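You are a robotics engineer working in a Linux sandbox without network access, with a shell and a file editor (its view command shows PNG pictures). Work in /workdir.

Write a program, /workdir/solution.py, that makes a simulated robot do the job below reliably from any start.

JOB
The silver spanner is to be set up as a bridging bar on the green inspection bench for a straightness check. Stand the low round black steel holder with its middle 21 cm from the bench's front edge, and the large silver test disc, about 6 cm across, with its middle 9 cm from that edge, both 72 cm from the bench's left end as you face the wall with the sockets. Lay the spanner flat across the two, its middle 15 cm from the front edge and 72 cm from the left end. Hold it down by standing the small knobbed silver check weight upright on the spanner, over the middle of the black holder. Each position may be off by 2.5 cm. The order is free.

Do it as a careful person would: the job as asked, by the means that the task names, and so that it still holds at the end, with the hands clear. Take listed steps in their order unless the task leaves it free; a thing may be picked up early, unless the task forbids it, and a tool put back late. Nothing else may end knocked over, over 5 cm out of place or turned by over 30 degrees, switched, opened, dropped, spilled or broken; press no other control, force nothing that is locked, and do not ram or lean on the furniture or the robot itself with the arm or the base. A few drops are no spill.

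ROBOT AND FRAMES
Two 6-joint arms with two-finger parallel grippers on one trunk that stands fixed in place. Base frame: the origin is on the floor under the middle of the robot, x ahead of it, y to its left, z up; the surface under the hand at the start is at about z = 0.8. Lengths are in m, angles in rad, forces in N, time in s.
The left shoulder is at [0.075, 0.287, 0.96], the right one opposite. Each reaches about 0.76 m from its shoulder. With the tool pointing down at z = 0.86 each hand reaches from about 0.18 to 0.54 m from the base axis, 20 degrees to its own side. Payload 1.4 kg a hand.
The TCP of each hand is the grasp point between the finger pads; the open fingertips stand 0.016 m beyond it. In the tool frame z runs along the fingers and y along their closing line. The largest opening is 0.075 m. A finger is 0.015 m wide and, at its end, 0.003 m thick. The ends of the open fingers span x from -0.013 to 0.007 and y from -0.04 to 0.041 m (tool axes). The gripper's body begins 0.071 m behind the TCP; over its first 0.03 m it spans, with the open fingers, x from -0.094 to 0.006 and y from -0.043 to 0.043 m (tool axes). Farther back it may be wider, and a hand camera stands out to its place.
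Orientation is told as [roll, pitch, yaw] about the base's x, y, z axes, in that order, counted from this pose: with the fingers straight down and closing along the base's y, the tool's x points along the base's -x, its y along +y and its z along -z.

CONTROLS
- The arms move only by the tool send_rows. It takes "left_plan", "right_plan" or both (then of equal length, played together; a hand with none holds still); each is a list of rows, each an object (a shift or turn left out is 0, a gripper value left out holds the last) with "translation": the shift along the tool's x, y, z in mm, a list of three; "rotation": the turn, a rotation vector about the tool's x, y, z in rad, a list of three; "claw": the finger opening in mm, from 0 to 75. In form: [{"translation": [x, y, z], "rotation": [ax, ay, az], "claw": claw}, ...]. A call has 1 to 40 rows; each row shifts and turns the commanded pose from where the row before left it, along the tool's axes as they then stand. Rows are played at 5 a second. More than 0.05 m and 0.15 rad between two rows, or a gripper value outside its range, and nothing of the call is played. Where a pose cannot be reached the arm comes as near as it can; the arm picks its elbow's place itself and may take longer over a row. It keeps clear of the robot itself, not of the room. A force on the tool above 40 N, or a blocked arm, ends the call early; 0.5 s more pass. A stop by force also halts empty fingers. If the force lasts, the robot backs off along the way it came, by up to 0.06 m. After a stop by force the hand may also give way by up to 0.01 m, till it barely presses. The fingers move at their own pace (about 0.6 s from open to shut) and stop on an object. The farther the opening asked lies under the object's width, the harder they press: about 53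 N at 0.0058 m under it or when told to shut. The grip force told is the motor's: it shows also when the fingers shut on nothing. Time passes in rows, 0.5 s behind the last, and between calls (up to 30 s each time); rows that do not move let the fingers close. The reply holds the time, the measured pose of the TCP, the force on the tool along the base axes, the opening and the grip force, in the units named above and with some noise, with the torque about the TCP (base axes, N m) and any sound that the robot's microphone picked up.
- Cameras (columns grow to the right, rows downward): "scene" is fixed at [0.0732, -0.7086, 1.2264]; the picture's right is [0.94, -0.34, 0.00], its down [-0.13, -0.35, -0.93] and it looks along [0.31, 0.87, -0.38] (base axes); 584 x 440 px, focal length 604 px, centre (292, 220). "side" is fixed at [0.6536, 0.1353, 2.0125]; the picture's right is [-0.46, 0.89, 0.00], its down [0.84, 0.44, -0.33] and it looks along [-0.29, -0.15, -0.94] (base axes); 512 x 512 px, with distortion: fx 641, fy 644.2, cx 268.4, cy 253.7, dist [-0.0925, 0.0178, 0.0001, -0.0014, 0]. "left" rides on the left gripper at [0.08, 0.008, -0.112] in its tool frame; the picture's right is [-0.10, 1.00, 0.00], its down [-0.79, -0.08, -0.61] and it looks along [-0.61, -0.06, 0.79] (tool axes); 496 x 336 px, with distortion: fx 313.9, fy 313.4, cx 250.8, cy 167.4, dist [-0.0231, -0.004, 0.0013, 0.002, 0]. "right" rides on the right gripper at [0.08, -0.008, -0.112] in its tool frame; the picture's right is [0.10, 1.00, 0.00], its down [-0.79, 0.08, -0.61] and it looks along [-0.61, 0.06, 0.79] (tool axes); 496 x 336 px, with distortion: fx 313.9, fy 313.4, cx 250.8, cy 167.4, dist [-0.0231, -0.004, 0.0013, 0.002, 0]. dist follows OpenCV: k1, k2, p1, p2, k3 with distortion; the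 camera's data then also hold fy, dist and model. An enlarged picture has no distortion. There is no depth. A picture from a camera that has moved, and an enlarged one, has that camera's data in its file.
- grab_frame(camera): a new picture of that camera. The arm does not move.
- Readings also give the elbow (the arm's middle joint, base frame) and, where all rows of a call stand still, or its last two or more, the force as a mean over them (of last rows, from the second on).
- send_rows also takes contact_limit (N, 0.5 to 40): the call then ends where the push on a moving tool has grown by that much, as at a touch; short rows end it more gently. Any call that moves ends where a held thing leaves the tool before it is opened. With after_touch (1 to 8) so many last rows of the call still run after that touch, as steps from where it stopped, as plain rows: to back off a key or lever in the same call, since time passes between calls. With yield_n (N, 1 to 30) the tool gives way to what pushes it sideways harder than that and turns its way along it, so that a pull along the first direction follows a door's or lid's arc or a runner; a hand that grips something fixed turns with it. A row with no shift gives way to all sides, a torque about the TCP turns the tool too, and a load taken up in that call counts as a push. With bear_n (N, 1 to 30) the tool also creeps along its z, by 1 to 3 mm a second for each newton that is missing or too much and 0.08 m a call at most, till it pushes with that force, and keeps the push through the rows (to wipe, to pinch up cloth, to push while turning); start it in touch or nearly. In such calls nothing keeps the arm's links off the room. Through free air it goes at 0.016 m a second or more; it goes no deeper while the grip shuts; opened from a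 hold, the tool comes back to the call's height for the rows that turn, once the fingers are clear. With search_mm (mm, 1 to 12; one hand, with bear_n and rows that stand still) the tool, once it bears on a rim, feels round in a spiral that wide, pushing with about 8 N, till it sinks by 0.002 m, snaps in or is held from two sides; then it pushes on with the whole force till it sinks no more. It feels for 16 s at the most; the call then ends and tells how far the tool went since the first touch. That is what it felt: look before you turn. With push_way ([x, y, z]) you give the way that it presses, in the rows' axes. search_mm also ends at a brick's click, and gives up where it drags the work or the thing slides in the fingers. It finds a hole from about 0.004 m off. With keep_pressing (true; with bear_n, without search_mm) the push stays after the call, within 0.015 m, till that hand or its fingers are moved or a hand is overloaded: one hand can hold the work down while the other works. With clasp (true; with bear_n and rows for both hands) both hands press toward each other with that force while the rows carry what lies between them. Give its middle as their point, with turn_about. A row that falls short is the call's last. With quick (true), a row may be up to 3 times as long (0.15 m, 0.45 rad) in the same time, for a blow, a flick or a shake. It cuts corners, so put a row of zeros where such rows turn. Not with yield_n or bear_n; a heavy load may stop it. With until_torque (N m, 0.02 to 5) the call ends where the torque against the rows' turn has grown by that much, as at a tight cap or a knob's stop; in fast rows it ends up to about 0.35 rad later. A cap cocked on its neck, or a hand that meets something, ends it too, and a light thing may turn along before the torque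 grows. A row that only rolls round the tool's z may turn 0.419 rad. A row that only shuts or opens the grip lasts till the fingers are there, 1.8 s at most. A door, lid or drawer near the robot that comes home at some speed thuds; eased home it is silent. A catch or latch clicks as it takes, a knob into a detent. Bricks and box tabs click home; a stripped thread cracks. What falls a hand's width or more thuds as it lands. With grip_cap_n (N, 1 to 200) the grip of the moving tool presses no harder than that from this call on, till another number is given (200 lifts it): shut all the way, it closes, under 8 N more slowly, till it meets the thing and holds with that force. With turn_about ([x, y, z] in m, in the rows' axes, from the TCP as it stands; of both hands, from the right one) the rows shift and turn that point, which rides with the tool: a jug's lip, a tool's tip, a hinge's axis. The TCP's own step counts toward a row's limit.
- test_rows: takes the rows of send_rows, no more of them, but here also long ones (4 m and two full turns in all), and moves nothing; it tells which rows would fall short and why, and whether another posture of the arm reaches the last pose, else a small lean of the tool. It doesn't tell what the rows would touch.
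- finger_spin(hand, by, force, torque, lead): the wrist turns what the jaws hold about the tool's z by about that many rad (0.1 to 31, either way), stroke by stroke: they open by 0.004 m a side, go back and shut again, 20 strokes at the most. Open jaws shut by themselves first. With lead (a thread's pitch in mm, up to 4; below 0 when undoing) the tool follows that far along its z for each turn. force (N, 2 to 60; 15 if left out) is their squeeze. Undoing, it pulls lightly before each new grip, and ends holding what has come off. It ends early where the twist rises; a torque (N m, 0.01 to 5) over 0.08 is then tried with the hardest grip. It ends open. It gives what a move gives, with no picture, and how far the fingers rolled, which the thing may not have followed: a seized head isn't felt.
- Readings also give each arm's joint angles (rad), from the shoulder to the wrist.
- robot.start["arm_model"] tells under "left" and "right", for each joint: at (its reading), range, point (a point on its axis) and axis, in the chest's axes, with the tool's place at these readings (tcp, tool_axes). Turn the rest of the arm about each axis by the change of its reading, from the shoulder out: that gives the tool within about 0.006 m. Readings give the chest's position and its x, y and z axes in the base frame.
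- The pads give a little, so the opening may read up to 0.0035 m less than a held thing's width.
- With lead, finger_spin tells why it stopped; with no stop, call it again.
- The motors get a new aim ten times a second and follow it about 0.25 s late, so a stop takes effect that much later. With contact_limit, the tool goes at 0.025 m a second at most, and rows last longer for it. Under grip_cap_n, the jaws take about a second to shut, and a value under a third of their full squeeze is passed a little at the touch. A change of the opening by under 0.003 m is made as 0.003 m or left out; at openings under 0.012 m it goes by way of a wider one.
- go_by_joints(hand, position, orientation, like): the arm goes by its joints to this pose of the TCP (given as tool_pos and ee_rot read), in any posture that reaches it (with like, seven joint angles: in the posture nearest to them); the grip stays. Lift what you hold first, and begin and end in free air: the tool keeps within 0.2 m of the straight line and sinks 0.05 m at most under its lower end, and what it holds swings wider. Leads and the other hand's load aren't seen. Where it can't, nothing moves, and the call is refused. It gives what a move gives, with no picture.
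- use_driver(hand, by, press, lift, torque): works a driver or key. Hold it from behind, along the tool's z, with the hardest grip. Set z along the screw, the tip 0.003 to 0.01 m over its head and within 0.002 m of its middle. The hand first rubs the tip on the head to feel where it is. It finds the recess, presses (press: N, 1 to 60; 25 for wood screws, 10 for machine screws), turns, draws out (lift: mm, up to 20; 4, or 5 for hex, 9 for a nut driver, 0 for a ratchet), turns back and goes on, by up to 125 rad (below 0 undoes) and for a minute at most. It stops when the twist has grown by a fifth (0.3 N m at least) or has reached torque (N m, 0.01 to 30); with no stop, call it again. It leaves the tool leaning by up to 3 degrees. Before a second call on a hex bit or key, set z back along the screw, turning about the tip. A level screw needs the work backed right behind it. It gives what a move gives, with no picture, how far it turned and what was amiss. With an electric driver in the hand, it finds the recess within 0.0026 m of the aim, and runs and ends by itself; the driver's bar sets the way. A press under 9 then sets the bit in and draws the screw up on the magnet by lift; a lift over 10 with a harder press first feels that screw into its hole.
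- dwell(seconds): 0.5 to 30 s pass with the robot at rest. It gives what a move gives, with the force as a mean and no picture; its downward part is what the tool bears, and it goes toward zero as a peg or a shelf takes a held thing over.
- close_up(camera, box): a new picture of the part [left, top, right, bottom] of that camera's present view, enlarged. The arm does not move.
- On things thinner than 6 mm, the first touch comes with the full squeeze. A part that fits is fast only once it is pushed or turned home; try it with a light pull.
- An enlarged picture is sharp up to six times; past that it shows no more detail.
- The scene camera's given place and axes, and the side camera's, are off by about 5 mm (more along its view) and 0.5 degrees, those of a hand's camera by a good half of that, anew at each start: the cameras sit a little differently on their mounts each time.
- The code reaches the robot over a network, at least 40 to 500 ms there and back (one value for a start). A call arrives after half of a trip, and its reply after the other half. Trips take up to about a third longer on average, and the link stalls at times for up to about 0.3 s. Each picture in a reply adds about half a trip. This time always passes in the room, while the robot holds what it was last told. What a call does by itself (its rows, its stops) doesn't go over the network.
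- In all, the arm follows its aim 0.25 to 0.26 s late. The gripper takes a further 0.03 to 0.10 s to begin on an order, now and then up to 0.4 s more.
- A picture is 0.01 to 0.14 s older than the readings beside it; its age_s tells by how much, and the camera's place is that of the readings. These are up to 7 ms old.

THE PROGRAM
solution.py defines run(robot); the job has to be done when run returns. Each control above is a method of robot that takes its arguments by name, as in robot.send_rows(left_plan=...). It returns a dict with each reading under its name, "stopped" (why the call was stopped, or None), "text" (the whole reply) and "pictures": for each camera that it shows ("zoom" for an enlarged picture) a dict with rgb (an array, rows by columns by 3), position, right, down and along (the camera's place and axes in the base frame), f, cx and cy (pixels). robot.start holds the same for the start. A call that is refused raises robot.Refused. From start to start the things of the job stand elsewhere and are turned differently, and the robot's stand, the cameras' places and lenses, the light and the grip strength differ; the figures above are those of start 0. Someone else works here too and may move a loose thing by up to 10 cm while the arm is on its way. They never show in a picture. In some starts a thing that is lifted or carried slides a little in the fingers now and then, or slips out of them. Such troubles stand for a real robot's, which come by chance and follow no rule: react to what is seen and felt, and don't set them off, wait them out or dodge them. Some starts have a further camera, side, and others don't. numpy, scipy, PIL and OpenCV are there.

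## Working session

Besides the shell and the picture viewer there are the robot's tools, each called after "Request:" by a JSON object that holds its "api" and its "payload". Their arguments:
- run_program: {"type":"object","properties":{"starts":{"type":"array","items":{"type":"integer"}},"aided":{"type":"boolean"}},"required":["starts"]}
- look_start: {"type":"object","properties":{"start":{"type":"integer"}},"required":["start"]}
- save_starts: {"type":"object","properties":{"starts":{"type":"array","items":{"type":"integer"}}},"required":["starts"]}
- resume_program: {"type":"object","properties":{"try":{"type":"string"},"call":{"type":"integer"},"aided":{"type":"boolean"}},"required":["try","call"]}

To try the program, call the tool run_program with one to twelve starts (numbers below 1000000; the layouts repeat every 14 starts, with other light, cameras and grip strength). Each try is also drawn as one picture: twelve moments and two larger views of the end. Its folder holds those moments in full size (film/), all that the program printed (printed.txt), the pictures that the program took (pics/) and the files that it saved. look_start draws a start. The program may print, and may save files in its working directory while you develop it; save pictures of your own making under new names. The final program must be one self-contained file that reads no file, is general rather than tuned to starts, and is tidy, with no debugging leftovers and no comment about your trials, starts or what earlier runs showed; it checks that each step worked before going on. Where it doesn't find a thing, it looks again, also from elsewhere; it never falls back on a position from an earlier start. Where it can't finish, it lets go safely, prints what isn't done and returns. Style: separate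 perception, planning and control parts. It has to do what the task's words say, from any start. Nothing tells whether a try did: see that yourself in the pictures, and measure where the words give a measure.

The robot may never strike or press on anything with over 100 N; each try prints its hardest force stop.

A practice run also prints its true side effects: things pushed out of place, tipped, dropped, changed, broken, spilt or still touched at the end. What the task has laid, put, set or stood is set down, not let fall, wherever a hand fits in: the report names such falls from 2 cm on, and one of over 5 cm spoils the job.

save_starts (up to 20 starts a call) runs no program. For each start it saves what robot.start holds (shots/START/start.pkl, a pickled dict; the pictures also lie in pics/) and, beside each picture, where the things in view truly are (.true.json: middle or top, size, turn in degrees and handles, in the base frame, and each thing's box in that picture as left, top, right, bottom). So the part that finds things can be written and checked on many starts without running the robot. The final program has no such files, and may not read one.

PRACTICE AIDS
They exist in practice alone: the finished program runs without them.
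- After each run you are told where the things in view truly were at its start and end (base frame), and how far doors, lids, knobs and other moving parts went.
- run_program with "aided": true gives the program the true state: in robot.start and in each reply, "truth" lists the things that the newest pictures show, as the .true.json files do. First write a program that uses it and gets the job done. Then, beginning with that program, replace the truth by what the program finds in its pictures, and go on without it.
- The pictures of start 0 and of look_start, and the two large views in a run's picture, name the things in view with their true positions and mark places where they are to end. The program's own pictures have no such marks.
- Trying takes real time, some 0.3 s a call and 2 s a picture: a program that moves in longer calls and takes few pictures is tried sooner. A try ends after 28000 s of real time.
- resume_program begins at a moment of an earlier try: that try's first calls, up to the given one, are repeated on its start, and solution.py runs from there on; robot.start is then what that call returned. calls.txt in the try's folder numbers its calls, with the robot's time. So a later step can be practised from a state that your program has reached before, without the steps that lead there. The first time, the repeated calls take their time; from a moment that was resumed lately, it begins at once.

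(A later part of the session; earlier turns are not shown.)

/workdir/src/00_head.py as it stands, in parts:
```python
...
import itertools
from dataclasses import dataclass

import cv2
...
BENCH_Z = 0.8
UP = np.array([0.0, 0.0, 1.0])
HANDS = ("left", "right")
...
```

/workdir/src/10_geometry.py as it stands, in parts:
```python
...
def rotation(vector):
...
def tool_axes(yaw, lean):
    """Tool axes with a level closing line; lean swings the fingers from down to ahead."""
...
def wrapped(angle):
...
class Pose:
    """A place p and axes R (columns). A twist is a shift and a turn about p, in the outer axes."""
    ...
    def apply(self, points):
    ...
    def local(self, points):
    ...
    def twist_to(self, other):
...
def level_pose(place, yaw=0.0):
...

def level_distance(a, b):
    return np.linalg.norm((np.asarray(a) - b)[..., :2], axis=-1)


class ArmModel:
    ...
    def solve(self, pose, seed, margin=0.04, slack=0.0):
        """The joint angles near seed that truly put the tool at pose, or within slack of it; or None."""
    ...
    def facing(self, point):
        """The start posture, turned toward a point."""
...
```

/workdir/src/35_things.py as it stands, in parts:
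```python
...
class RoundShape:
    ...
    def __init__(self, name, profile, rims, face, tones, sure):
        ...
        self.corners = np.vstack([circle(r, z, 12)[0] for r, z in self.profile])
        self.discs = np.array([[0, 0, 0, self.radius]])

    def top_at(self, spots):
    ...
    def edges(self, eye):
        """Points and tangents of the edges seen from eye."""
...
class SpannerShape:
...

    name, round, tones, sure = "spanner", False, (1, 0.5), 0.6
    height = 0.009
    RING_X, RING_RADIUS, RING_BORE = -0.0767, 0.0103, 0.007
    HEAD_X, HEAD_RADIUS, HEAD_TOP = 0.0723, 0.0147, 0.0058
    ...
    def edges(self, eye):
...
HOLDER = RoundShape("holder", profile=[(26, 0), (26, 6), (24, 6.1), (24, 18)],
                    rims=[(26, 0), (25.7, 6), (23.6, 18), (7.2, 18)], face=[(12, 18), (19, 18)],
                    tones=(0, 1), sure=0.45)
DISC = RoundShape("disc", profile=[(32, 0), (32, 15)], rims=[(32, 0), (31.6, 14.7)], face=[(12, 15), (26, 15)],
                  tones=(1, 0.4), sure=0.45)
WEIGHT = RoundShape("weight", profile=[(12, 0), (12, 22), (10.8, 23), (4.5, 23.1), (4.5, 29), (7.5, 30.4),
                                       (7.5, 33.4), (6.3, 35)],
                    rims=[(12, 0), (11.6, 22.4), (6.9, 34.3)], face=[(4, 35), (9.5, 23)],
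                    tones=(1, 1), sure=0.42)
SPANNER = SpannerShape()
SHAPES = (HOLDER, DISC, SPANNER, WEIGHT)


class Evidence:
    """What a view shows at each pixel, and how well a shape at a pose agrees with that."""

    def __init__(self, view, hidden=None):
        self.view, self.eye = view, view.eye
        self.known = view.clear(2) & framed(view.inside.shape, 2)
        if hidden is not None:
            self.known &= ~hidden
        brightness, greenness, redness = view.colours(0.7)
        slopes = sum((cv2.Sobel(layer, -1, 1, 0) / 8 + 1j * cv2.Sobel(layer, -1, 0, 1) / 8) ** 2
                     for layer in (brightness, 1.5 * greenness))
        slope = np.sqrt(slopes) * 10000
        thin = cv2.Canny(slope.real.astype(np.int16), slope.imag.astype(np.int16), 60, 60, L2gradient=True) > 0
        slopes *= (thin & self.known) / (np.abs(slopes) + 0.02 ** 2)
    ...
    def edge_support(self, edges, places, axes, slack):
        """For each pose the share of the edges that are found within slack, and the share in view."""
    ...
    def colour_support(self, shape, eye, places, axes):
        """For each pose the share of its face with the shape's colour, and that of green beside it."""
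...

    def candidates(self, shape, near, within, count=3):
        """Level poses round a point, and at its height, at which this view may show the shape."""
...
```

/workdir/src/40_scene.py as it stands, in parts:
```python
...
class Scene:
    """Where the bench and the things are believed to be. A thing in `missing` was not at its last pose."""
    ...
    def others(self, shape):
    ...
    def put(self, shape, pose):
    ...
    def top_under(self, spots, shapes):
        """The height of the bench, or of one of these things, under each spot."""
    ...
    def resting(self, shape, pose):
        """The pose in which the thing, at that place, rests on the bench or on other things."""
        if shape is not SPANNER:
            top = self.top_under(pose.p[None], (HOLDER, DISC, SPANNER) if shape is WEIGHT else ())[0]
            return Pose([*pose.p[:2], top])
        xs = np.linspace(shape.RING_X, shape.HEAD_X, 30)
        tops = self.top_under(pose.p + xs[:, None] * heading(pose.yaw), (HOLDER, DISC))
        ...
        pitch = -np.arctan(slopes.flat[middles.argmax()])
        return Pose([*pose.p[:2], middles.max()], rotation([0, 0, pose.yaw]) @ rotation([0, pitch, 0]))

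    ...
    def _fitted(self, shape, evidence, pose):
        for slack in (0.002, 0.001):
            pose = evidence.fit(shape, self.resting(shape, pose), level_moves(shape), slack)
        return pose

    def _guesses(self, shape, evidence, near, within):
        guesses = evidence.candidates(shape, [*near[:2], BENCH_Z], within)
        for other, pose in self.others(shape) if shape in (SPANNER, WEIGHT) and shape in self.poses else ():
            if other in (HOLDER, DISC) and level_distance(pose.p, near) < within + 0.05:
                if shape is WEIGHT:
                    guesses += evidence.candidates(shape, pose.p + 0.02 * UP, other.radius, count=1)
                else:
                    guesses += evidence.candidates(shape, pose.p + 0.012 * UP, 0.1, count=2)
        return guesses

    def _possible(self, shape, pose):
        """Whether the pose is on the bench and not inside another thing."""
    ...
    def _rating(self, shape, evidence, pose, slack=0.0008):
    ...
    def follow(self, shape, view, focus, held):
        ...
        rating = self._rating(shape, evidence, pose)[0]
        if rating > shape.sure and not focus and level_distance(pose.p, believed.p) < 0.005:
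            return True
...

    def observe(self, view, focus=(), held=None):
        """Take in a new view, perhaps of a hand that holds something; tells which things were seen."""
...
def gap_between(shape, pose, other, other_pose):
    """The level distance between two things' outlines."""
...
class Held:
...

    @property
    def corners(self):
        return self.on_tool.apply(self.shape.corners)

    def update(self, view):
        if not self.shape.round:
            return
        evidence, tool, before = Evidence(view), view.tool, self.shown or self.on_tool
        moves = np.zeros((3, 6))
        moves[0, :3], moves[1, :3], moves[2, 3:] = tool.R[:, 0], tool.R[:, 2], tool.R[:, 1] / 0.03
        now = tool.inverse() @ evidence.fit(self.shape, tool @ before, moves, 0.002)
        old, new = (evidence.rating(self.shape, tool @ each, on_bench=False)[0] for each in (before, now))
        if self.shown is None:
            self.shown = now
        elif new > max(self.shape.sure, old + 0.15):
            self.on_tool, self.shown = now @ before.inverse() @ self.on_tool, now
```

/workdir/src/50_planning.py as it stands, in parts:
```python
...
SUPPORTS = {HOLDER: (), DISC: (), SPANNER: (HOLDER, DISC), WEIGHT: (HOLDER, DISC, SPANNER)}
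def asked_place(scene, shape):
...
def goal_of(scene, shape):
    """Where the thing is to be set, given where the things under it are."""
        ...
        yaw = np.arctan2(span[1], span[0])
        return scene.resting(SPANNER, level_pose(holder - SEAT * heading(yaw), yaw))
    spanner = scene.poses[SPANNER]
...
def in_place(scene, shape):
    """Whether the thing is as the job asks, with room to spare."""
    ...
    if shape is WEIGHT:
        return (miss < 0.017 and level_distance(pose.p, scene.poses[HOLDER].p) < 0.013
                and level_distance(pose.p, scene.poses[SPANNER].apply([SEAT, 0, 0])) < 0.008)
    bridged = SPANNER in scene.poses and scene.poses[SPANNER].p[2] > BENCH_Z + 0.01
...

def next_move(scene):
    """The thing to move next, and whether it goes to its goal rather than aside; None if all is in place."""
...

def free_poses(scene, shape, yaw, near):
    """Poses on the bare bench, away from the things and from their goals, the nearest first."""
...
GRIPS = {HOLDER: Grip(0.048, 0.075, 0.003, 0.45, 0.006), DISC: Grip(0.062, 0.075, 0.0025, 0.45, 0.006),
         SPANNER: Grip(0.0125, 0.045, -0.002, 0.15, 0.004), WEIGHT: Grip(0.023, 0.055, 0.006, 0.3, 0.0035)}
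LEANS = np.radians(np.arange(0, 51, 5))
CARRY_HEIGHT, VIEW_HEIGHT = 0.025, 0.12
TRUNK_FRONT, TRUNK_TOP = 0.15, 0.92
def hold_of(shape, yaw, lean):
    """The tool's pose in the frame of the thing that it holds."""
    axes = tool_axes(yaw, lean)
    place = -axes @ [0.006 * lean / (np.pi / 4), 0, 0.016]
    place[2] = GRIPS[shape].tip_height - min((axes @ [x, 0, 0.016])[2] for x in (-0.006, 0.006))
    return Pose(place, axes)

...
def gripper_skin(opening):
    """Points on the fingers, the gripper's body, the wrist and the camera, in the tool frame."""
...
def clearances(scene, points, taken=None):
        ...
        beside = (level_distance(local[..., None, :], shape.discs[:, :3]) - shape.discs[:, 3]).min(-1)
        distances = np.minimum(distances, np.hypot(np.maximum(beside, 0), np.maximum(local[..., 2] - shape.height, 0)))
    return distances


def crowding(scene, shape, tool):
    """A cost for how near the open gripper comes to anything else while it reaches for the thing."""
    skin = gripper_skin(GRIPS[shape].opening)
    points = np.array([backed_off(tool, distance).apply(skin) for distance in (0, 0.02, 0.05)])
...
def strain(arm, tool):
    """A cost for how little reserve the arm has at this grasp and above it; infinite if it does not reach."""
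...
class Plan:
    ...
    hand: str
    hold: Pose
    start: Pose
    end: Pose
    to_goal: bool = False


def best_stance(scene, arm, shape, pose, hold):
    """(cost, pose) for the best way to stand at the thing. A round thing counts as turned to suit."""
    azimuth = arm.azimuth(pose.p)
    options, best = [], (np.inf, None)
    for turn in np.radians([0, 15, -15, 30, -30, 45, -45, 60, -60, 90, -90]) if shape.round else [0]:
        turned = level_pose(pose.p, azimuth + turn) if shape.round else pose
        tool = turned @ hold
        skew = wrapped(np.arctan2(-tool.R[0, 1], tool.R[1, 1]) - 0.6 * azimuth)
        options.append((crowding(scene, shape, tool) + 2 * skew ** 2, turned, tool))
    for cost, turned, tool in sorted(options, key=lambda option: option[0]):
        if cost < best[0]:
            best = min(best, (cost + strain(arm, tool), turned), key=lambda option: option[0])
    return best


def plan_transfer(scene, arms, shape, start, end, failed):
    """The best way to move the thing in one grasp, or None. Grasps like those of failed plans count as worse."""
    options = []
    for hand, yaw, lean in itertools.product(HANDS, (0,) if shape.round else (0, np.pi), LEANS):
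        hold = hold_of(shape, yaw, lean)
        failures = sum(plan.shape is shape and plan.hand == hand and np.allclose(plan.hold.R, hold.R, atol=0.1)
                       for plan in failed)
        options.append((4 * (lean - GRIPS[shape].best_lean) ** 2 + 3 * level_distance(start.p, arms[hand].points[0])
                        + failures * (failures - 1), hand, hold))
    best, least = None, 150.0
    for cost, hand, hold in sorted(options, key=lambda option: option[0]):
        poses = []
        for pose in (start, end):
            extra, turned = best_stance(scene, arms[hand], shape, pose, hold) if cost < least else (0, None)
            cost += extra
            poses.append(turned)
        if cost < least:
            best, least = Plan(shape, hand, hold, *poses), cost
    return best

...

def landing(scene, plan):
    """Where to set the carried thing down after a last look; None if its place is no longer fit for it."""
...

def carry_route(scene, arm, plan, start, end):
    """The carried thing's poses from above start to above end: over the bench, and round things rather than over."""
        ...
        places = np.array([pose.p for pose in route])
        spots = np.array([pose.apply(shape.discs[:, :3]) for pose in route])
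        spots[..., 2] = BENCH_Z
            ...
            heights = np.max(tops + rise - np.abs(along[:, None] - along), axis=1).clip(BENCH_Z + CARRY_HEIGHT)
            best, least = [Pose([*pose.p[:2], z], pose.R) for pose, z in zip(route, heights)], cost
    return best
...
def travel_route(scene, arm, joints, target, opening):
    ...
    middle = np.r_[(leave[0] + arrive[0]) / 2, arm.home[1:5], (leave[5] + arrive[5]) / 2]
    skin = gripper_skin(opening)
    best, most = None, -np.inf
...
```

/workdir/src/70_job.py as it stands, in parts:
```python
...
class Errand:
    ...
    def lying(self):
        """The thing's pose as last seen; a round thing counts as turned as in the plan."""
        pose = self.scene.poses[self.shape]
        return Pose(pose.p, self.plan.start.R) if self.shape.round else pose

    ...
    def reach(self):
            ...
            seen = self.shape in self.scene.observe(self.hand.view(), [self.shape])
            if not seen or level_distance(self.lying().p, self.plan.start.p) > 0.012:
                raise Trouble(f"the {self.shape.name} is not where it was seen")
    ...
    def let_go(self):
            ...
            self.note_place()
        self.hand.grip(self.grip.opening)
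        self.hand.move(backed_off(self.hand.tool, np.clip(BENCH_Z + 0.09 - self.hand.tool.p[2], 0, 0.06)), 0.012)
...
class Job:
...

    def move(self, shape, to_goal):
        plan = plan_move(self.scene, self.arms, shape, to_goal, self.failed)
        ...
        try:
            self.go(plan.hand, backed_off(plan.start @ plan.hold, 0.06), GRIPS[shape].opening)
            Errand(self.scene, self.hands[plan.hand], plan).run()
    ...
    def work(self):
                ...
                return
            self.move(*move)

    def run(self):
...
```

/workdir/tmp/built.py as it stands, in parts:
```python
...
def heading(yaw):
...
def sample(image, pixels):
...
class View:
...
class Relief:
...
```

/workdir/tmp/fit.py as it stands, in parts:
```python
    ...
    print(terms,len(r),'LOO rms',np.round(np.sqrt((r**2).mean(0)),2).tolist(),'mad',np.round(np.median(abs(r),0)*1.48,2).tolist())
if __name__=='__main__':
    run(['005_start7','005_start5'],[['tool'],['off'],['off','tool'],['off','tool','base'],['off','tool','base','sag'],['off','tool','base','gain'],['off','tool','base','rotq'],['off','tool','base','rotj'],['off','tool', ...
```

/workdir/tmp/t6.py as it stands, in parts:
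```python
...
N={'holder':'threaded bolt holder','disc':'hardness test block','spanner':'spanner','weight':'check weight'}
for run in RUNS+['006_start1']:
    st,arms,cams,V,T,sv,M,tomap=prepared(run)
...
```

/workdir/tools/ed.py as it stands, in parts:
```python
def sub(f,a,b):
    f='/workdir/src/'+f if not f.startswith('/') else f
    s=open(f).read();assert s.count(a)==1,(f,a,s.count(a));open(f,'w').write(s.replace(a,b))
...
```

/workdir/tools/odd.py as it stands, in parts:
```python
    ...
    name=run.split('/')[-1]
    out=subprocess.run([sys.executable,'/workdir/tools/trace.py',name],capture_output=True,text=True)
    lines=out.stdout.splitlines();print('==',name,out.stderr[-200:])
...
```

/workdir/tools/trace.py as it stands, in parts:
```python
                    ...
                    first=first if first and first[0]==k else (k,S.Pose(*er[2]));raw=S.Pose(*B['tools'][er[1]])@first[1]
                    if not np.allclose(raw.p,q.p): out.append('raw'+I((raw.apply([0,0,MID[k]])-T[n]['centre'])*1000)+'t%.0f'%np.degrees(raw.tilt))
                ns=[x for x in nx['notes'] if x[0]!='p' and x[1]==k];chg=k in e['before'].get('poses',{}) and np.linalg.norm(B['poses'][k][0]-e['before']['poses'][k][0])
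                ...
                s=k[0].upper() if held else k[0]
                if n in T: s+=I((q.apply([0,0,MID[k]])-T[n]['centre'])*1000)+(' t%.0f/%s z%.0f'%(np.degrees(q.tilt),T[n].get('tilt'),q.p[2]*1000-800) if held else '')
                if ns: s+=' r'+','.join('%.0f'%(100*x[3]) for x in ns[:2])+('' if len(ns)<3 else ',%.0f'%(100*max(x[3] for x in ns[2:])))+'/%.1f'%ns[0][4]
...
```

```bash
cd /workdir && cp -r src bak/src_c && PYTHONPATH=tools python3 - <<'E'
from ed import *
f='10_geometry.py'
span(f,"    @property\n    def yaw","def level_distance",'''    @property
    def yaw(self):
        return np.arctan2(-self.R[0, 1], self.R[1, 1])

    @property
    def pitch(self):
        return np.arctan2(-self.R[2, 0], self.R[2, 2])


def turned_pose(place, yaw=0.0, pitch=0.0):
    """A pose with a level y axis."""
    return Pose(place, rotation([0, 0, yaw]) @ rotation([0, pitch, 0]))


''')
f='35_things.py'
sub(f,'''        self.discs = np.array([[0, 0, 0, self.radius]])
''','''        self.discs = np.array([[0, 0, z, self.radius] for z in (0, 0.7 * self.height)])
        self.lever = 0.6 * self.height
''')
sub(f,"    height = 0.009\n","    height, lever = 0.009, 0.07\n")
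sub(f,'''SHAPES = (HOLDER, DISC, SPANNER, WEIGHT)
''','''SHAPES = (HOLDER, DISC, SPANNER, WEIGHT)


def toppled(shape, pose):
    return shape.round and pose.pitch > 0.8


def turns_freely(shape, pose):
    """Whether the thing is the same at any yaw."""
    return shape.round and not toppled(shape, pose)


def on_its_side(shape):
    """A round thing's pose when it lies on the origin and points along x."""
    return turned_pose([-0.3 * shape.height, 0, shape.radius], pitch=np.pi / 2)
''')
span(f,"    def candidates(",None,'''    def candidates(self, shape, near, within, posture, count=3):
        """Poses round a point, on a top at its height, at which this view may show the shape in that posture."""
        steps = np.arange(-within, within, 0.004)
        places = np.stack(np.broadcast_arrays(near[0] + steps[:, None], near[1] + steps, near[2]), -1).reshape(-1, 3)
        places = places[np.linalg.norm(places - self.eye.p, axis=1) < 0.55]
        free = turns_freely(shape, posture)
        spots = shape.faces[::3] if free else np.array([[0, 0, 0.006]])
        kinds = sample(self.kinds, self.view.project(places[:, None] + spots, self.eye))
        places = places[kinds[..., :2].mean(1) @ shape.tones > 0.35]
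        if not len(places):
            return []
        if free:
            yaws = np.arctan2(self.eye.p[1] - places[:, 1], self.eye.p[0] - places[:, 0])
        else:
            yaws = np.arange(0, 2 * np.pi, 0.0055 / shape.lever)
            places, yaws = np.repeat(places, len(yaws), axis=0), np.tile(yaws, len(places))
        axes = Rotation.from_rotvec(yaws[:, None] * UP).as_matrix()
        places, axes = places + axes @ posture.p, axes @ posture.R
        face, beside = self.colour_support(shape, np.array([0.2, 0, 0.25]), places, axes)
        scores = np.minimum(1, 0.2 + face) * np.minimum(1, 0.3 + beside)
        order = np.argsort(-scores)[:1200 if free else 2400]
        places, axes, scores = places[order], axes[order], scores[order]
        eyes = np.einsum("nji,nj->ni", axes, self.eye.p - places)
        ways = np.round(2 * eyes / np.linalg.norm(eyes, axis=1, keepdims=True)) @ [1, 5, 25]
        for alike in ways == np.unique(ways)[:, None]:
            scores[alike] *= self.edge_support(shape.edges(eyes[alike].mean(0)), places[alike], axes[alike], 0.002)[0]
        poses = []
        while len(poses) < count and scores.max() > 0.15:
            best = scores.argmax()
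            poses.append(Pose(places[best], axes[best]))
            alike = free or axes[:, :, 1] @ axes[best, :, 1] > 0
            scores[alike & (np.linalg.norm(places - places[best], axis=1) < 0.015)] = 0
        return poses


def level_moves(shape, pose):
    """The twists by which a shape can lie elsewhere on a level top."""
    return np.diag([1, 1, 0, 0, 0, 1 / shape.lever])[[0, 1] if turns_freely(shape, pose) else [0, 1, 5]]
''')
f='40_scene.py'
sub(f,'''            top = self.top_under(pose.p[None], (HOLDER, DISC, SPANNER) if shape is WEIGHT else ())[0]
            return Pose([*pose.p[:2], top])
''','''            middle = pose.apply([[0, 0, 0.3 * shape.height]])
            top = self.top_under(middle, (HOLDER, DISC, SPANNER) if shape is WEIGHT else ())[0]
            posture = on_its_side(shape) if toppled(shape, pose) else UPRIGHT
            return turned_pose([*middle[0, :2], top], pose.yaw) @ posture
''')
sub(f,"return Pose([*pose.p[:2], middles.max()], rotation([0, 0, pose.yaw]) @ rotation([0, pitch, 0]))","return turned_pose([*pose.p[:2], middles.max()], pose.yaw, pitch)")
sub(f,"level_moves(shape), slack)","level_moves(shape, pose), slack)")
span(f,"    def _guesses(","    def _possible",'''    def _guesses(self, shape, evidence, near, within):
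        """Poses round a point at which the view may show the thing: on the bench, or on the holder or the disc."""
        areas = [([*near[:2], BENCH_Z], within, 3)]
        for other, pose in self.others(shape) if shape in (SPANNER, WEIGHT) and shape in self.poses else ():
            if other in (HOLDER, DISC) and level_distance(pose.p, near) < within + 0.05:
                areas.append((pose.p + 0.02 * UP, other.radius, 1) if shape is WEIGHT else (pose.p + 0.012 * UP, 0.1, 2))
        postures = (UPRIGHT, on_its_side(shape)) if shape is WEIGHT else (UPRIGHT,)
        return [guess for (middle, radius, count), posture in itertools.product(areas, postures)
                for guess in evidence.candidates(shape, middle, radius, posture, count)]

''')
span(f,"        if rating > shape.sure and not focus","    def observe",'''        if rating < 0.7 * shape.sure or not (focus or level_distance(pose.p, believed.p) > 0.005):
            pose = believed
        options = [(rating + 0.12, pose)] if rating > 0.45 * shape.sure else []
        for guess in self._guesses(shape, evidence, believed.p, 0.13) if focus else ():
            pose = self._fitted(shape, evidence, guess)
            rating, seen = self._rating(shape, evidence, pose)
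            if seen > 0.6 and rating > shape.sure:
                options.append((rating, pose))
        if options:
            self.put(shape, max(options, key=lambda option: option[0])[1])
        else:
            self.missing.add(shape)
        return bool(options)

''')
sub(f,"elif new > max(self.shape.sure, old + 0.15):","elif new > max(self.shape.sure, 2.5 * old):")
sub('10_geometry.py','''def level_distance(a, b):''','''UPRIGHT = turned_pose([0, 0, 0])


def level_distance(a, b):''')

f='50_planning.py'
s=open('/workdir/src/'+f).read().replace('level_pose(','turned_pose(');open('/workdir/src/'+f,'w').write(s)
sub(f,"return (miss < 0.017 and level_distance(pose.p, scene.poses[HOLDER].p) < 0.013\n","return (miss < 0.017 and not toppled(shape, pose) and level_distance(pose.p, scene.poses[HOLDER].p) < 0.013\n")
span(f,"def next_move(","def free_poses",'''def uppermost(scene, shape):
    """The thing itself, or else what lies on top of it."""
    pose = scene.poses[shape]
    above = [other for other, its in scene.others(shape) if shape in SUPPORTS[other] and not toppled(other, its)
             and its.p[2] > pose.p[2] + 0.003 and gap_between(shape, pose, other, its) < 0]
    return uppermost(scene, above[-1]) if above else shape


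def next_move(scene):
    """The thing to move next, and whether it goes to its goal rather than aside; None if all is in place."""
    if toppled(WEIGHT, scene.poses[WEIGHT]):
        return WEIGHT, False
    for shape in SHAPES:
        if in_place(scene, shape):
            continue
        goal = goal_of(scene, shape)
        in_the_way = [other for other, its in scene.others(shape)
                      if not in_place(scene, other) and gap_between(shape, goal, other, its) < 0.02]
        first = uppermost(scene, (in_the_way or [shape])[-1])
        return first, first is shape
    return None


''')
sub(f,"LEANS = np.radians(np.arange(0, 51, 5))\n",'''# The tool's leans against the thing's own z: to move it, to stand it up when toppled, and to move it when toppled.
LEANS, RAISING_LEANS, ROLLING_LEANS = (np.radians(np.arange(*span)) for span in ((0, 51, 5), (55, 71, 5), (70, 131, 10)))
''')
sub(f,'''    axes = tool_axes(yaw, lean)
    place = -axes''','''    axes = tool_axes(yaw, lean)
    if lean > LEANS[-1]:
        return Pose([0.5 * shape.radius, 0, 0.3 * shape.height] - axes @ [0, 0, 0.016], axes)
    place = -axes''')
sub(f,'''        distances = np.minimum(distances, np.hypot(np.maximum(beside, 0), np.maximum(local[..., 2] - shape.height, 0)))
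''','''        beyond = np.maximum(local[..., 2] - shape.height, -local[..., 2])
        distances = np.minimum(distances, np.hypot(np.maximum(beside, 0), np.maximum(beyond, 0)))
''')
sub(f,"def crowding(scene, shape, tool):","def crowding(scene, shape, tool, opening):")
sub(f,"skin = gripper_skin(GRIPS[shape].opening)","skin = gripper_skin(opening)")
span(f,"    hold: Pose\n","def landing",'''    hold: Pose
    opening: float
    start: Pose
    end: Pose
    to_goal: bool = False


def best_stance(scene, arm, shape, pose, hold, opening):
    """(cost, pose) for the best way to stand at the thing. One that turns freely counts as turned to suit.

    Where the tool would lean too far, the thing stands on the rim of its foot, from where it rights itself.
    """
    azimuth, stances = arm.azimuth(pose.p), [pose]
    if turns_freely(shape, pose):
        lean = np.arccos(-hold.R[2, 2])
        pitch = lean - np.pi / 4 if lean > LEANS[-1] + 0.01 else 0.0
        stances = [turned_pose(pose.p + shape.radius * np.sin(pitch) * UP, azimuth + turn, pitch)
                   for turn in np.radians([0, 15, -15, 30, -30, 45, -45, 60, -60, 90, -90])]
    options, best = [], (np.inf, None)
    for stance in stances:
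        tool = stance @ hold
        options.append((crowding(scene, shape, tool, opening) + 2 * wrapped(tool.yaw - 0.6 * azimuth) ** 2, stance))
    for cost, stance in sorted(options, key=lambda option: option[0]):
        if cost < best[0]:
            best = min(best, (cost + strain(arm, stance @ hold), stance), key=lambda option: option[0])
    return best


def plan_transfer(scene, arms, shape, start, end, failed):
    """The best way to move the thing in one grasp, or None. Grasps like those of failed plans count as worse."""
    grip, options = GRIPS[shape], []
    leans = ROLLING_LEANS if toppled(shape, end) else RAISING_LEANS if toppled(shape, start) else LEANS
    openings = {grip.opening, min(grip.opening, grip.width + 0.016)}
    for hand, yaw, lean, opening in itertools.product(HANDS, (0,) if shape.round else (0, np.pi), leans, openings):
        hold = hold_of(shape, yaw, lean)
        failures = sum(plan.shape is shape and plan.hand == hand and np.allclose(plan.hold.R, hold.R, atol=0.1)
                       for plan in failed)
        cost = (4 * (lean - start.pitch - grip.best_lean) ** 2 + 3 * level_distance(start.p, arms[hand].points[0])
                + 4 * (opening < grip.opening) + failures * (failures - 1))
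        options.append((cost, hand, hold, opening))
    best, least = None, 150.0
    for cost, hand, hold, opening in sorted(options, key=lambda option: option[0]):
        stances = []
        for pose in (start, end):
            if cost < least:
                extra, stance = best_stance(scene, arms[hand], shape, pose, hold, opening)
                cost += extra
                stances.append(stance)
        if cost < least:
            best, least = Plan(shape, hand, hold, opening, *stances), cost
    return best


def plan_move(scene, arms, shape, to_goal, failed):
    """A plan that brings the thing to its goal, or else part of the way, or aside; or None."""
    start = scene.poses[shape]
    if to_goal:
        goal = goal_of(scene, shape)
        plan = plan_transfer(scene, arms, shape, start, goal, failed)
        if plan:
            return replace(plan, to_goal=True)
        ends = free_poses(scene, shape, start.yaw + wrapped(goal.yaw - start.yaw) / 2, (start.p + goal.p) / 2)
    else:
        ends = free_poses(scene, shape, start.yaw, start.p)
    if toppled(shape, start):
        nearby = free_poses(scene, shape, 0, asked_place(scene, DISC))[:3]
        ends = ends[:3] + [turned_pose(end.p, yaw) @ on_its_side(shape) for end in nearby for yaw in (-1.5, 1.5)]
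    else:
        ends = [end for end in ends if level_distance(end.p, start.p) > 0.02][:12]
    return next(filter(None, (plan_transfer(scene, arms, shape, start, end, failed) for end in ends)), None)


def plan_next(scene, arms, move, failed):
    """A plan for that move; or else one that takes a neighbour of the thing away; or None."""
    scene.relief.update()
    shape = move[0]
    gaps = {other: gap_between(shape, scene.poses[shape], other, its) for other, its in scene.others(shape)}
    neighbours = [uppermost(scene, other) for other in sorted(gaps, key=gaps.get) if gaps[other] < 0.06]
    moves = [move] + [(other, False) for other in neighbours if other is not shape]
    return next(filter(None, (plan_move(scene, arms, *each, failed) for each in moves)), None)


''')
span(f,"def carry_route(","        spots = np.array([pose.apply(shape.discs",'''def bowed_route(start, end, bow):
    """Poses about 0.01 apart from start to end, on a way whose middle lies by bow beside the straight one."""
    turn, tip = wrapped(end.yaw - start.yaw), end.pitch - start.pitch
    length = max(np.linalg.norm(end.p - start.p) + 2 * np.linalg.norm(bow), 0.2 * np.hypot(turn, tip))
    return [turned_pose(start.p + share * (end.p - start.p) + np.sin(np.pi * share) * bow,
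                        start.yaw + share * turn, start.pitch + share * tip)
            for share in np.linspace(0, 1, 2 + int(length / 0.01))]


def carry_route(scene, arm, plan, start, end):
    """The carried thing's poses from above start to above end: over the bench, and round things rather than over."""
    shape, best, least = plan.shape, None, np.inf
    shifts = np.arange(-3, 4) * 0.04
    for bow in map(np.array, itertools.product(shifts, shifts, [0])):
        route = bowed_route(start, end, bow)
        if bow.any() and strain(arm, route[len(route) // 2] @ plan.hold) > 0:
            continue
        places = np.array([pose.p for pose in route])
''')
sub(f,"best, least = [Pose([*pose.p[:2], z], pose.R) for pose, z in zip(route, heights)], cost","""best, least = [Pose([*pose.p[:2], z + pose.p[2] - pose.apply(shape.corners)[:, 2].min()], pose.R)
                           for pose, z in zip(route, heights)], cost""")
sub('00_head.py','import dataclass\n','import dataclass, replace\n')
f='70_job.py'
sub(f,'''        """The thing's pose as last seen; a round thing counts as turned as in the plan."""''','''        """The thing's pose as last seen; one that turns freely counts as turned as in the plan."""''')
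sub(f,"if self.shape.round else pose","if turns_freely(self.shape, pose) else pose")
sub(f,"if not seen or level_distance(self.lying().p, self.plan.start.p) > 0.012:","change = self.plan.start.twist_to(self.lying())\n            if not seen or np.linalg.norm(change[:3]) > 0.012 or np.linalg.norm(change[3:]) > 0.25:")
sub(f,"self.hand.grip(self.grip.opening)","self.hand.grip(self.plan.opening)")
span(f,"    def move(self, shape, to_goal):","        try:",'''    def move(self, plan):
        shape = plan.shape
''')
sub(f,"GRIPS[shape].opening)","plan.opening)")
sub(f,"            self.move(*move)\n",'''            plan = plan_next(self.scene, self.arms, move, self.failed)
            if plan is None:
                raise Trouble(f"no grasp was found for the {move[0].name}")
            self.move(plan)
''')
f='/workdir/tools/trace.py'
s=open(f).read().replace('np.degrees(q.tilt)','np.degrees(np.arccos(min(1,q.R[2,2])))').replace('np.degrees(raw.tilt)','np.degrees(np.arccos(min(1,raw.R[2,2])))');open(f,'w').write(s)
E
cat > tmp/t10.py <<'E'
import sys;sys.path.insert(0,'tools')
from dev import *
def play(sc,arms,n=10):
    out=[]
    for _ in range(n):
        mv=S.next_move(sc)
        if mv is None: return out
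        t0=time.time();tr=S.plan_next(sc,arms,mv,[])
        if tr is None: out.append('NOPLAN '+mv[0].name);return out
        a=tr.start@tr.hold;rt=S.carry_route(sc,arms[tr.hand],tr,tr.start,tr.end)
        q=arms[tr.hand].facing(a.p);ok=True
        for p in [tr.start]+rt:
            q=arms[tr.hand].solve(p@tr.hold,q,.005,.004)
            if q is None: ok=False;break
        out.append('%s%s%s l%.0f o%.0f%s%s'%(tr.shape.name[0],'>' if tr.to_goal else '~',tr.hand[0],np.degrees(np.arccos(-tr.hold.R[2,2])),tr.opening*1000,'' if ok else ' IKFAIL',' t%.0f'%(time.time()-t0) if time.time()-t0>3 else ''))
        sc.put(tr.shape,sc.resting(tr.shape,tr.end))
    return out+['LOOP']
if __name__=='__main__':
  for run in RUNS+['006_start1']:
    st,arms,cams,V,T,sv,M,tomap=prepared(run)
    t0=time.time();sc=S.Scene(M,S.find_bench_corner(sv),sv)
    print(run,'scene %.1f'%(time.time()-t0),[s.name for s in sc.missing],[round(float(S.level_distance(sc.poses[s].p,tomap(T[N[s.name]]['centre'])))*1000) for s in S.SHAPES],S.toppled(S.WEIGHT,sc.poses[S.WEIGHT]),play(sc,arms))
    pickle.dump((sc,arms),open(f'tmp/scene_{run}.pkl','wb'))
  print(arms['left'].limits)
E
./build.sh dev && python3 tmp/t10.py
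```

```text
1837 solution.py
007_start0 scene 15.9 [] [2, 1, 0, 2] False ['h>r l45 o75', 'd>r l25 o75', 's>l l10 o45', 'w>r l15 o55']
007_start2 scene 17.4 [] [1, 1, 0, 2] False ['h>r l30 o75', 'w~r l15 o55', 'd>r l25 o75', 's>l l25 o45', 'w>r l15 o55']
007_start3 scene 13.6 [] [1, 1, 1, 3] False ['h>r l35 o75', 'd>r l45 o75', 's>l l10 o45', 'w>r l20 o55']
007_start5 scene 16.5 [] [1, 1, 1, 3] False ['h>r l40 o75', 'd>r l50 o75', 's>r l25 o45', 'w>r l20 o55']
007_start6 scene 13.9 [] [1, 2, 1, 2] False ['h>l l50 o75', 'd>r l45 o75', 's>l l35 o45', 'w>r l25 o55']
007_start7 scene 14.7 [] [0, 1, 1, 2] False ['h>l l25 o75', 'd>r l40 o75', 's>l l15 o45', 'w>r l10 o55']
006_start1 scene 17.6 [] [1, 1, 0, 2] False ['h>l l25 o75', 'd>r l25 o75', 's>l l10 o45', 'w>r l15 o55']
[[-2.6 -1.5  0.  -1.5  0.  -2.1]
 [ 3.   2.1  3.1  1.5  3.1  2.1]]
```

```bash
cd /workdir && cat > tmp/fuzz.py <<'E'
import sys;sys.path.insert(0,'tools');sys.path.insert(0,'tmp')
from dev import *
from t10 import play
mode=sys.argv[1];n=int(sys.argv[2]);rng=np.random.default_rng(int(sys.argv[3]) if len(sys.argv)>3 else 0)
files=sorted(glob.glob('tmp/scene_*.pkl'));bad=0;lens=[]
def okay(sc,sh,p):
    sp=p.apply(sh.discs[:,:3]);sp[:,2]=.8
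    return all(S.gap_between(sh,p,o,q)>0.002 for o,q in sc.others(sh)) and (sc.relief.distance(sp)-sh.discs[:,3]).min()>.015 and (sc.corner.local(sp)[:,0]-sh.discs[:,3]).min()>.01 and p.p[0]<.68
for k in range(n):
    sc,arms=pickle.load(open(files[k%len(files)],'rb'))
    if mode=='top':
        w0=sc.poses[S.WEIGHT].p
        for sh in S.SHAPES[:3]: sc.put(sh,sc.resting(sh,S.goal_of(sc,sh)))
        sh=S.WEIGHT
        while True:
            p=sc.resting(sh,S.turned_pose(sc.poses[S.HOLDER].p+[*rng.uniform(-.1,.08,1),*rng.uniform(-.1,.1,1),0],rng.uniform(-3.14,3.14))@S.on_its_side(sh))
            if okay(sc,sh,p): break
    else:
        sh=S.SHAPES[rng.integers(4)] if mode=='move' else S.SPANNER
        while True:
            a=rng.uniform(0,6.28);p=S.turned_pose(sc.poses[sh].p+rng.uniform(.05,.1)*S.heading(a),sc.poses[sh].yaw+(rng.uniform(-.4,.4) if mode=='move' else rng.uniform(-3.14,3.14)))
            p=sc.resting(sh,p)
            if okay(sc,sh,p): break
    sc.put(sh,p);t0=time.time();out=play(sc,arms);txt=' | '.join(out);lens.append(len(out))
    if any(w in txt for w in('NOPLAN','LOOP','IKFAIL')) or '-v' in sys.argv:
        bad+=1;print(k,files[k%len(files)][10:-4],sh.name,np.round(p.p[:2]*1000),'yaw %.0f'%np.degrees(p.yaw),txt,flush=True)
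print(mode,'shown',bad,'of',n,'lens',np.bincount(lens))
E
(timeout 550 python3 tmp/fuzz.py top 40 > tmp/f1.txt 2>&1 &) ; timeout 550 python3 tmp/fuzz.py move 70 > tmp/f2.txt 2>&1; sleep 5; cat tmp/f1.txt tmp/f2.txt
```

```text
Traceback (most recent call last):
  File "/workdir/tmp/fuzz.py", line 12, in <module>
    w0=sc.poses[S.WEIGHT].p
       ~~~~~~~~^^^^^^^^^^
KeyError: <sol.RoundShape object at 0x7fabf544fc50>
Traceback (most recent call last):
  File "/workdir/tmp/fuzz.py", line 21, in <module>
    a=rng.uniform(0,6.28);p=S.turned_pose(sc.poses[sh].p+rng.uniform(.05,.1)*S.heading(a),sc.poses[sh].yaw+(rng.uniform(-.4,.4) if mode=='move' else rng.uniform(-3.14,3.14)))
                                          ~~~~~~~~^^^^
KeyError: <sol.RoundShape object at 0x7ff472fffc50>
```

```bash
cd /workdir && cat >> tools/dev.py <<'E'
def scene_of(path):
    sc,arms=pickle.load(open(path,'rb'));SH={s.name:s for s in S.SHAPES}
    sc.poses={SH[k.name]:p for k,p in sc.poses.items()};sc.missing={SH[k.name] for k in sc.missing};return sc,arms
E
sed -i "s/sc,arms=pickle.load(open(files\[k%len(files)\],'rb'))/sc,arms=scene_of(files[k%len(files)])/" tmp/fuzz.py
export OMP_NUM_THREADS=1 OPENBLAS_NUM_THREADS=1
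timeout 550 python3 tmp/fuzz.py top 40 > tmp/f1.txt 2>&1 & timeout 550 python3 tmp/fuzz.py move 70 > tmp/f2.txt 2>&1; wait; cat tmp/f1.txt tmp/f2.txt
```

```text
0 006_start1 weight [518. -95.] yaw -165 s~r l10 o45 | h~l l35 o75 | h~r l25 o75 | NOPLAN weight
2 007_start2 weight [493. -60.] yaw 16 w~l l130 o39 | w~l l110 o55 | w~l l110 o55 | w~l l110 o55 | w~l l110 o55 | w~l l110 o55 | w~l l110 o55 | w~l l110 o55 | w~l l110 o55 | w~l l110 o55 | LOOP
3 007_start3 weight [578.   7.] yaw -179 s~r l5 o45 | h~r l25 o75 | NOPLAN weight
4 007_start5 weight [ 600. -206.] yaw 83 s~r l15 o45 | h~r l25 o75 | h~r l25 o75 | h~r l25 o75 | h~r l25 o75 | h~r l25 o75 | h~r l25 o75 | h~r l25 o75 | h~r l25 o75 | h~r l25 o75 | LOOP
9 007_start2 weight [ 546. -165.] yaw 44 w~r l110 o55 | w~r l110 o55 | w~r l110 o55 | w~r l110 o55 | w~r l110 o55 | w~r l110 o55 | w~r l110 o55 | w~r l110 o55 | w~r l110 o55 | w~r l110 o55 | LOOP
11 007_start5 weight [500. -24.] yaw -159 s~r l5 o45 | d~r l25 o75 | h~r l35 o75 | h~l l35 o75 | d~l l25 o75 | NOPLAN weight
13 007_start7 weight [ 497. -156.] yaw -161 s~r l5 o45 | h~r l25 o75 | h~r l25 o75 | NOPLAN weight
14 006_start1 weight [ 475. -107.] yaw -147 s~r l10 o45 | h~r l25 o75 | h~r l25 o75 | NOPLAN weight
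16 007_start2 weight [462. -12.] yaw -0 w~l l110 o55 | w~l l110 o55 | w~l l110 o55 | w~l l110 o55 | w~l l110 o55 | w~l l110 o55 | w~l l110 o55 | w~l l110 o55 | w~l l110 o55 | w~l l110 o55 | LOOP
17 007_start3 weight [571. -74.] yaw 93 s~r l15 o45 | h~r l25 o75 | NOPLAN weight
19 007_start6 weight [ 616. -193.] yaw 82 s~r l15 o45 | h~r l25 o75 | NOPLAN weight
20 007_start7 weight [521. -11.] yaw -175 NOPLAN weight
21 006_start1 weight [558.  41.] yaw 165 NOPLAN weight
23 007_start2 weight [543. -97.] yaw -96 w~r l70 o39 IKFAIL | w>r l25 o55
24 007_start3 weight [543.  39.] yaw -84 w~l l120 o55 | w~l l110 o55 | w~l l110 o55 | w~l l110 o55 | w~l l110 o55 | w~l l110 o55 | w~l l110 o55 | w~l l110 o55 | w~l l110 o55 | w~l l110 o55 | LOOP
26 007_start6 weight [465. -61.] yaw -174 s~r l10 o45 | d~r l25 o75 | h~r l30 o75 | h~r l35 o75 | NOPLAN weight
27 007_start7 weight [366. -33.] yaw -156 s~r l5 o45 | d~r l25 o75 | d~l l20 o75 | NOPLAN weight
28 006_start1 weight [560. -99.] yaw -135 s~r l10 o45 | h~r l25 o75 | h~r l25 o75 | NOPLAN weight
30 007_start2 weight [461. -47.] yaw 46 w~r l100 o55 | w~r l110 o55 | w~r l110 o55 | w~r l110 o55 | w~r l110 o55 | w~r l110 o55 | w~r l110 o55 | w~r l110 o55 | w~r l110 o55 | w~r l110 o55 | LOOP
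32 007_start5 weight [560. -25.] yaw -128 s~r l5 o45 | h~r l30 o75 | h~l l25 o75 | NOPLAN weight
33 007_start6 weight [533. -21.] yaw -164 s~r l10 o45 | h~r l40 o75 | h~r l45 o75 | h~l l45 o75 | NOPLAN weight
34 007_start7 weight [ 497. -132.] yaw 119 w~r l70 o55 IKFAIL | w>r l15 o55
37 007_start2 weight [546. -92.] yaw -56 w~l l130 o39 | w~l l110 o55 | w~l l110 o55 | w~l l110 o55 | w~l l110 o55 | w~l l110 o55 | w~l l110 o55 | w~l l110 o55 | w~l l110 o55 | w~l l110 o55 | LOOP
38 007_start3 weight [583. -83.] yaw -114 s~r l15 o45 | h~r l25 o75 | h~r l25 o75 | NOPLAN weight
top shown 24 of 40 lens [ 0  2  9 12  7  2  1  0  0  0  0  7]
move shown 0 of 70 lens [ 0 21  0 22  0 27]
```

```bash
cd /workdir && cat > tmp/t11.py <<'E'
import sys;sys.path.insert(0,'tools')
from dev import *
sc,arms=scene_of('tmp/scene_007_start2.pkl');W=S.WEIGHT
arm=arms['right'];print(np.round(arm.limits,2).tolist())
yaws=np.arange(-180,180,20);print('            ',''.join('%5d'%y for y in yaws))
for x,y in ((.3,-.2),(.36,-.2),(.42,-.2),(.48,-.2),(.54,-.2),(.36,0),(.42,0),(.48,0)):
    row=''
    for yaw in yaws:
        p=S.turned_pose([x,y,.8],np.radians(yaw))@S.on_its_side(W)
        ok=[l for l in (55,60,65,70,75) if S.strain(arm,p@S.hold_of(W,0,np.radians(l)))<=20]
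        row+='%5s'%(ok[0] if ok else '-')
    print('%.2f %5.2f  '%(x,y),row)
E
python3 tmp/t11.py
```

```text
[[-2.58, -1.54, 0.03, -1.54, 0.03, -2.06], [3.02, 2.06, 3.05, 1.54, 3.11, 2.06]]
              -180 -160 -140 -120 -100  -80  -60  -40  -20    0   20   40   60   80  100  120  140  160
0.30 -0.20       -    -    -    -   55   55   55   55   55   55   60   55   55   55   55   55   55   55
0.36 -0.20       -    -    -    -   55   55   55   55   60   65   65   65   60   55   55   55   55    -
0.42 -0.20       -    -    -    -   55   55   55   65   70   75   75   75   70   60   55   55   55    -
0.48 -0.20       -    -    -    -   55   55   65   75    -    -    -    -    -   70   55   55   55    -
0.54 -0.20       -    -    -    -   55   55    -    -    -    -    -    -    -    -   65   55   55    -
0.36  0.00       -    -    -    -    -   55   55   55   70    -    -    -    -    -   75   60   55   55
0.42  0.00       -    -    -    -    -   55   55   70    -    -    -    -    -    -    -   70   55   55
0.48  0.00       -    -    -    -    -   55   60    -    -    -    -    -    -    -    -    -   55   55
```

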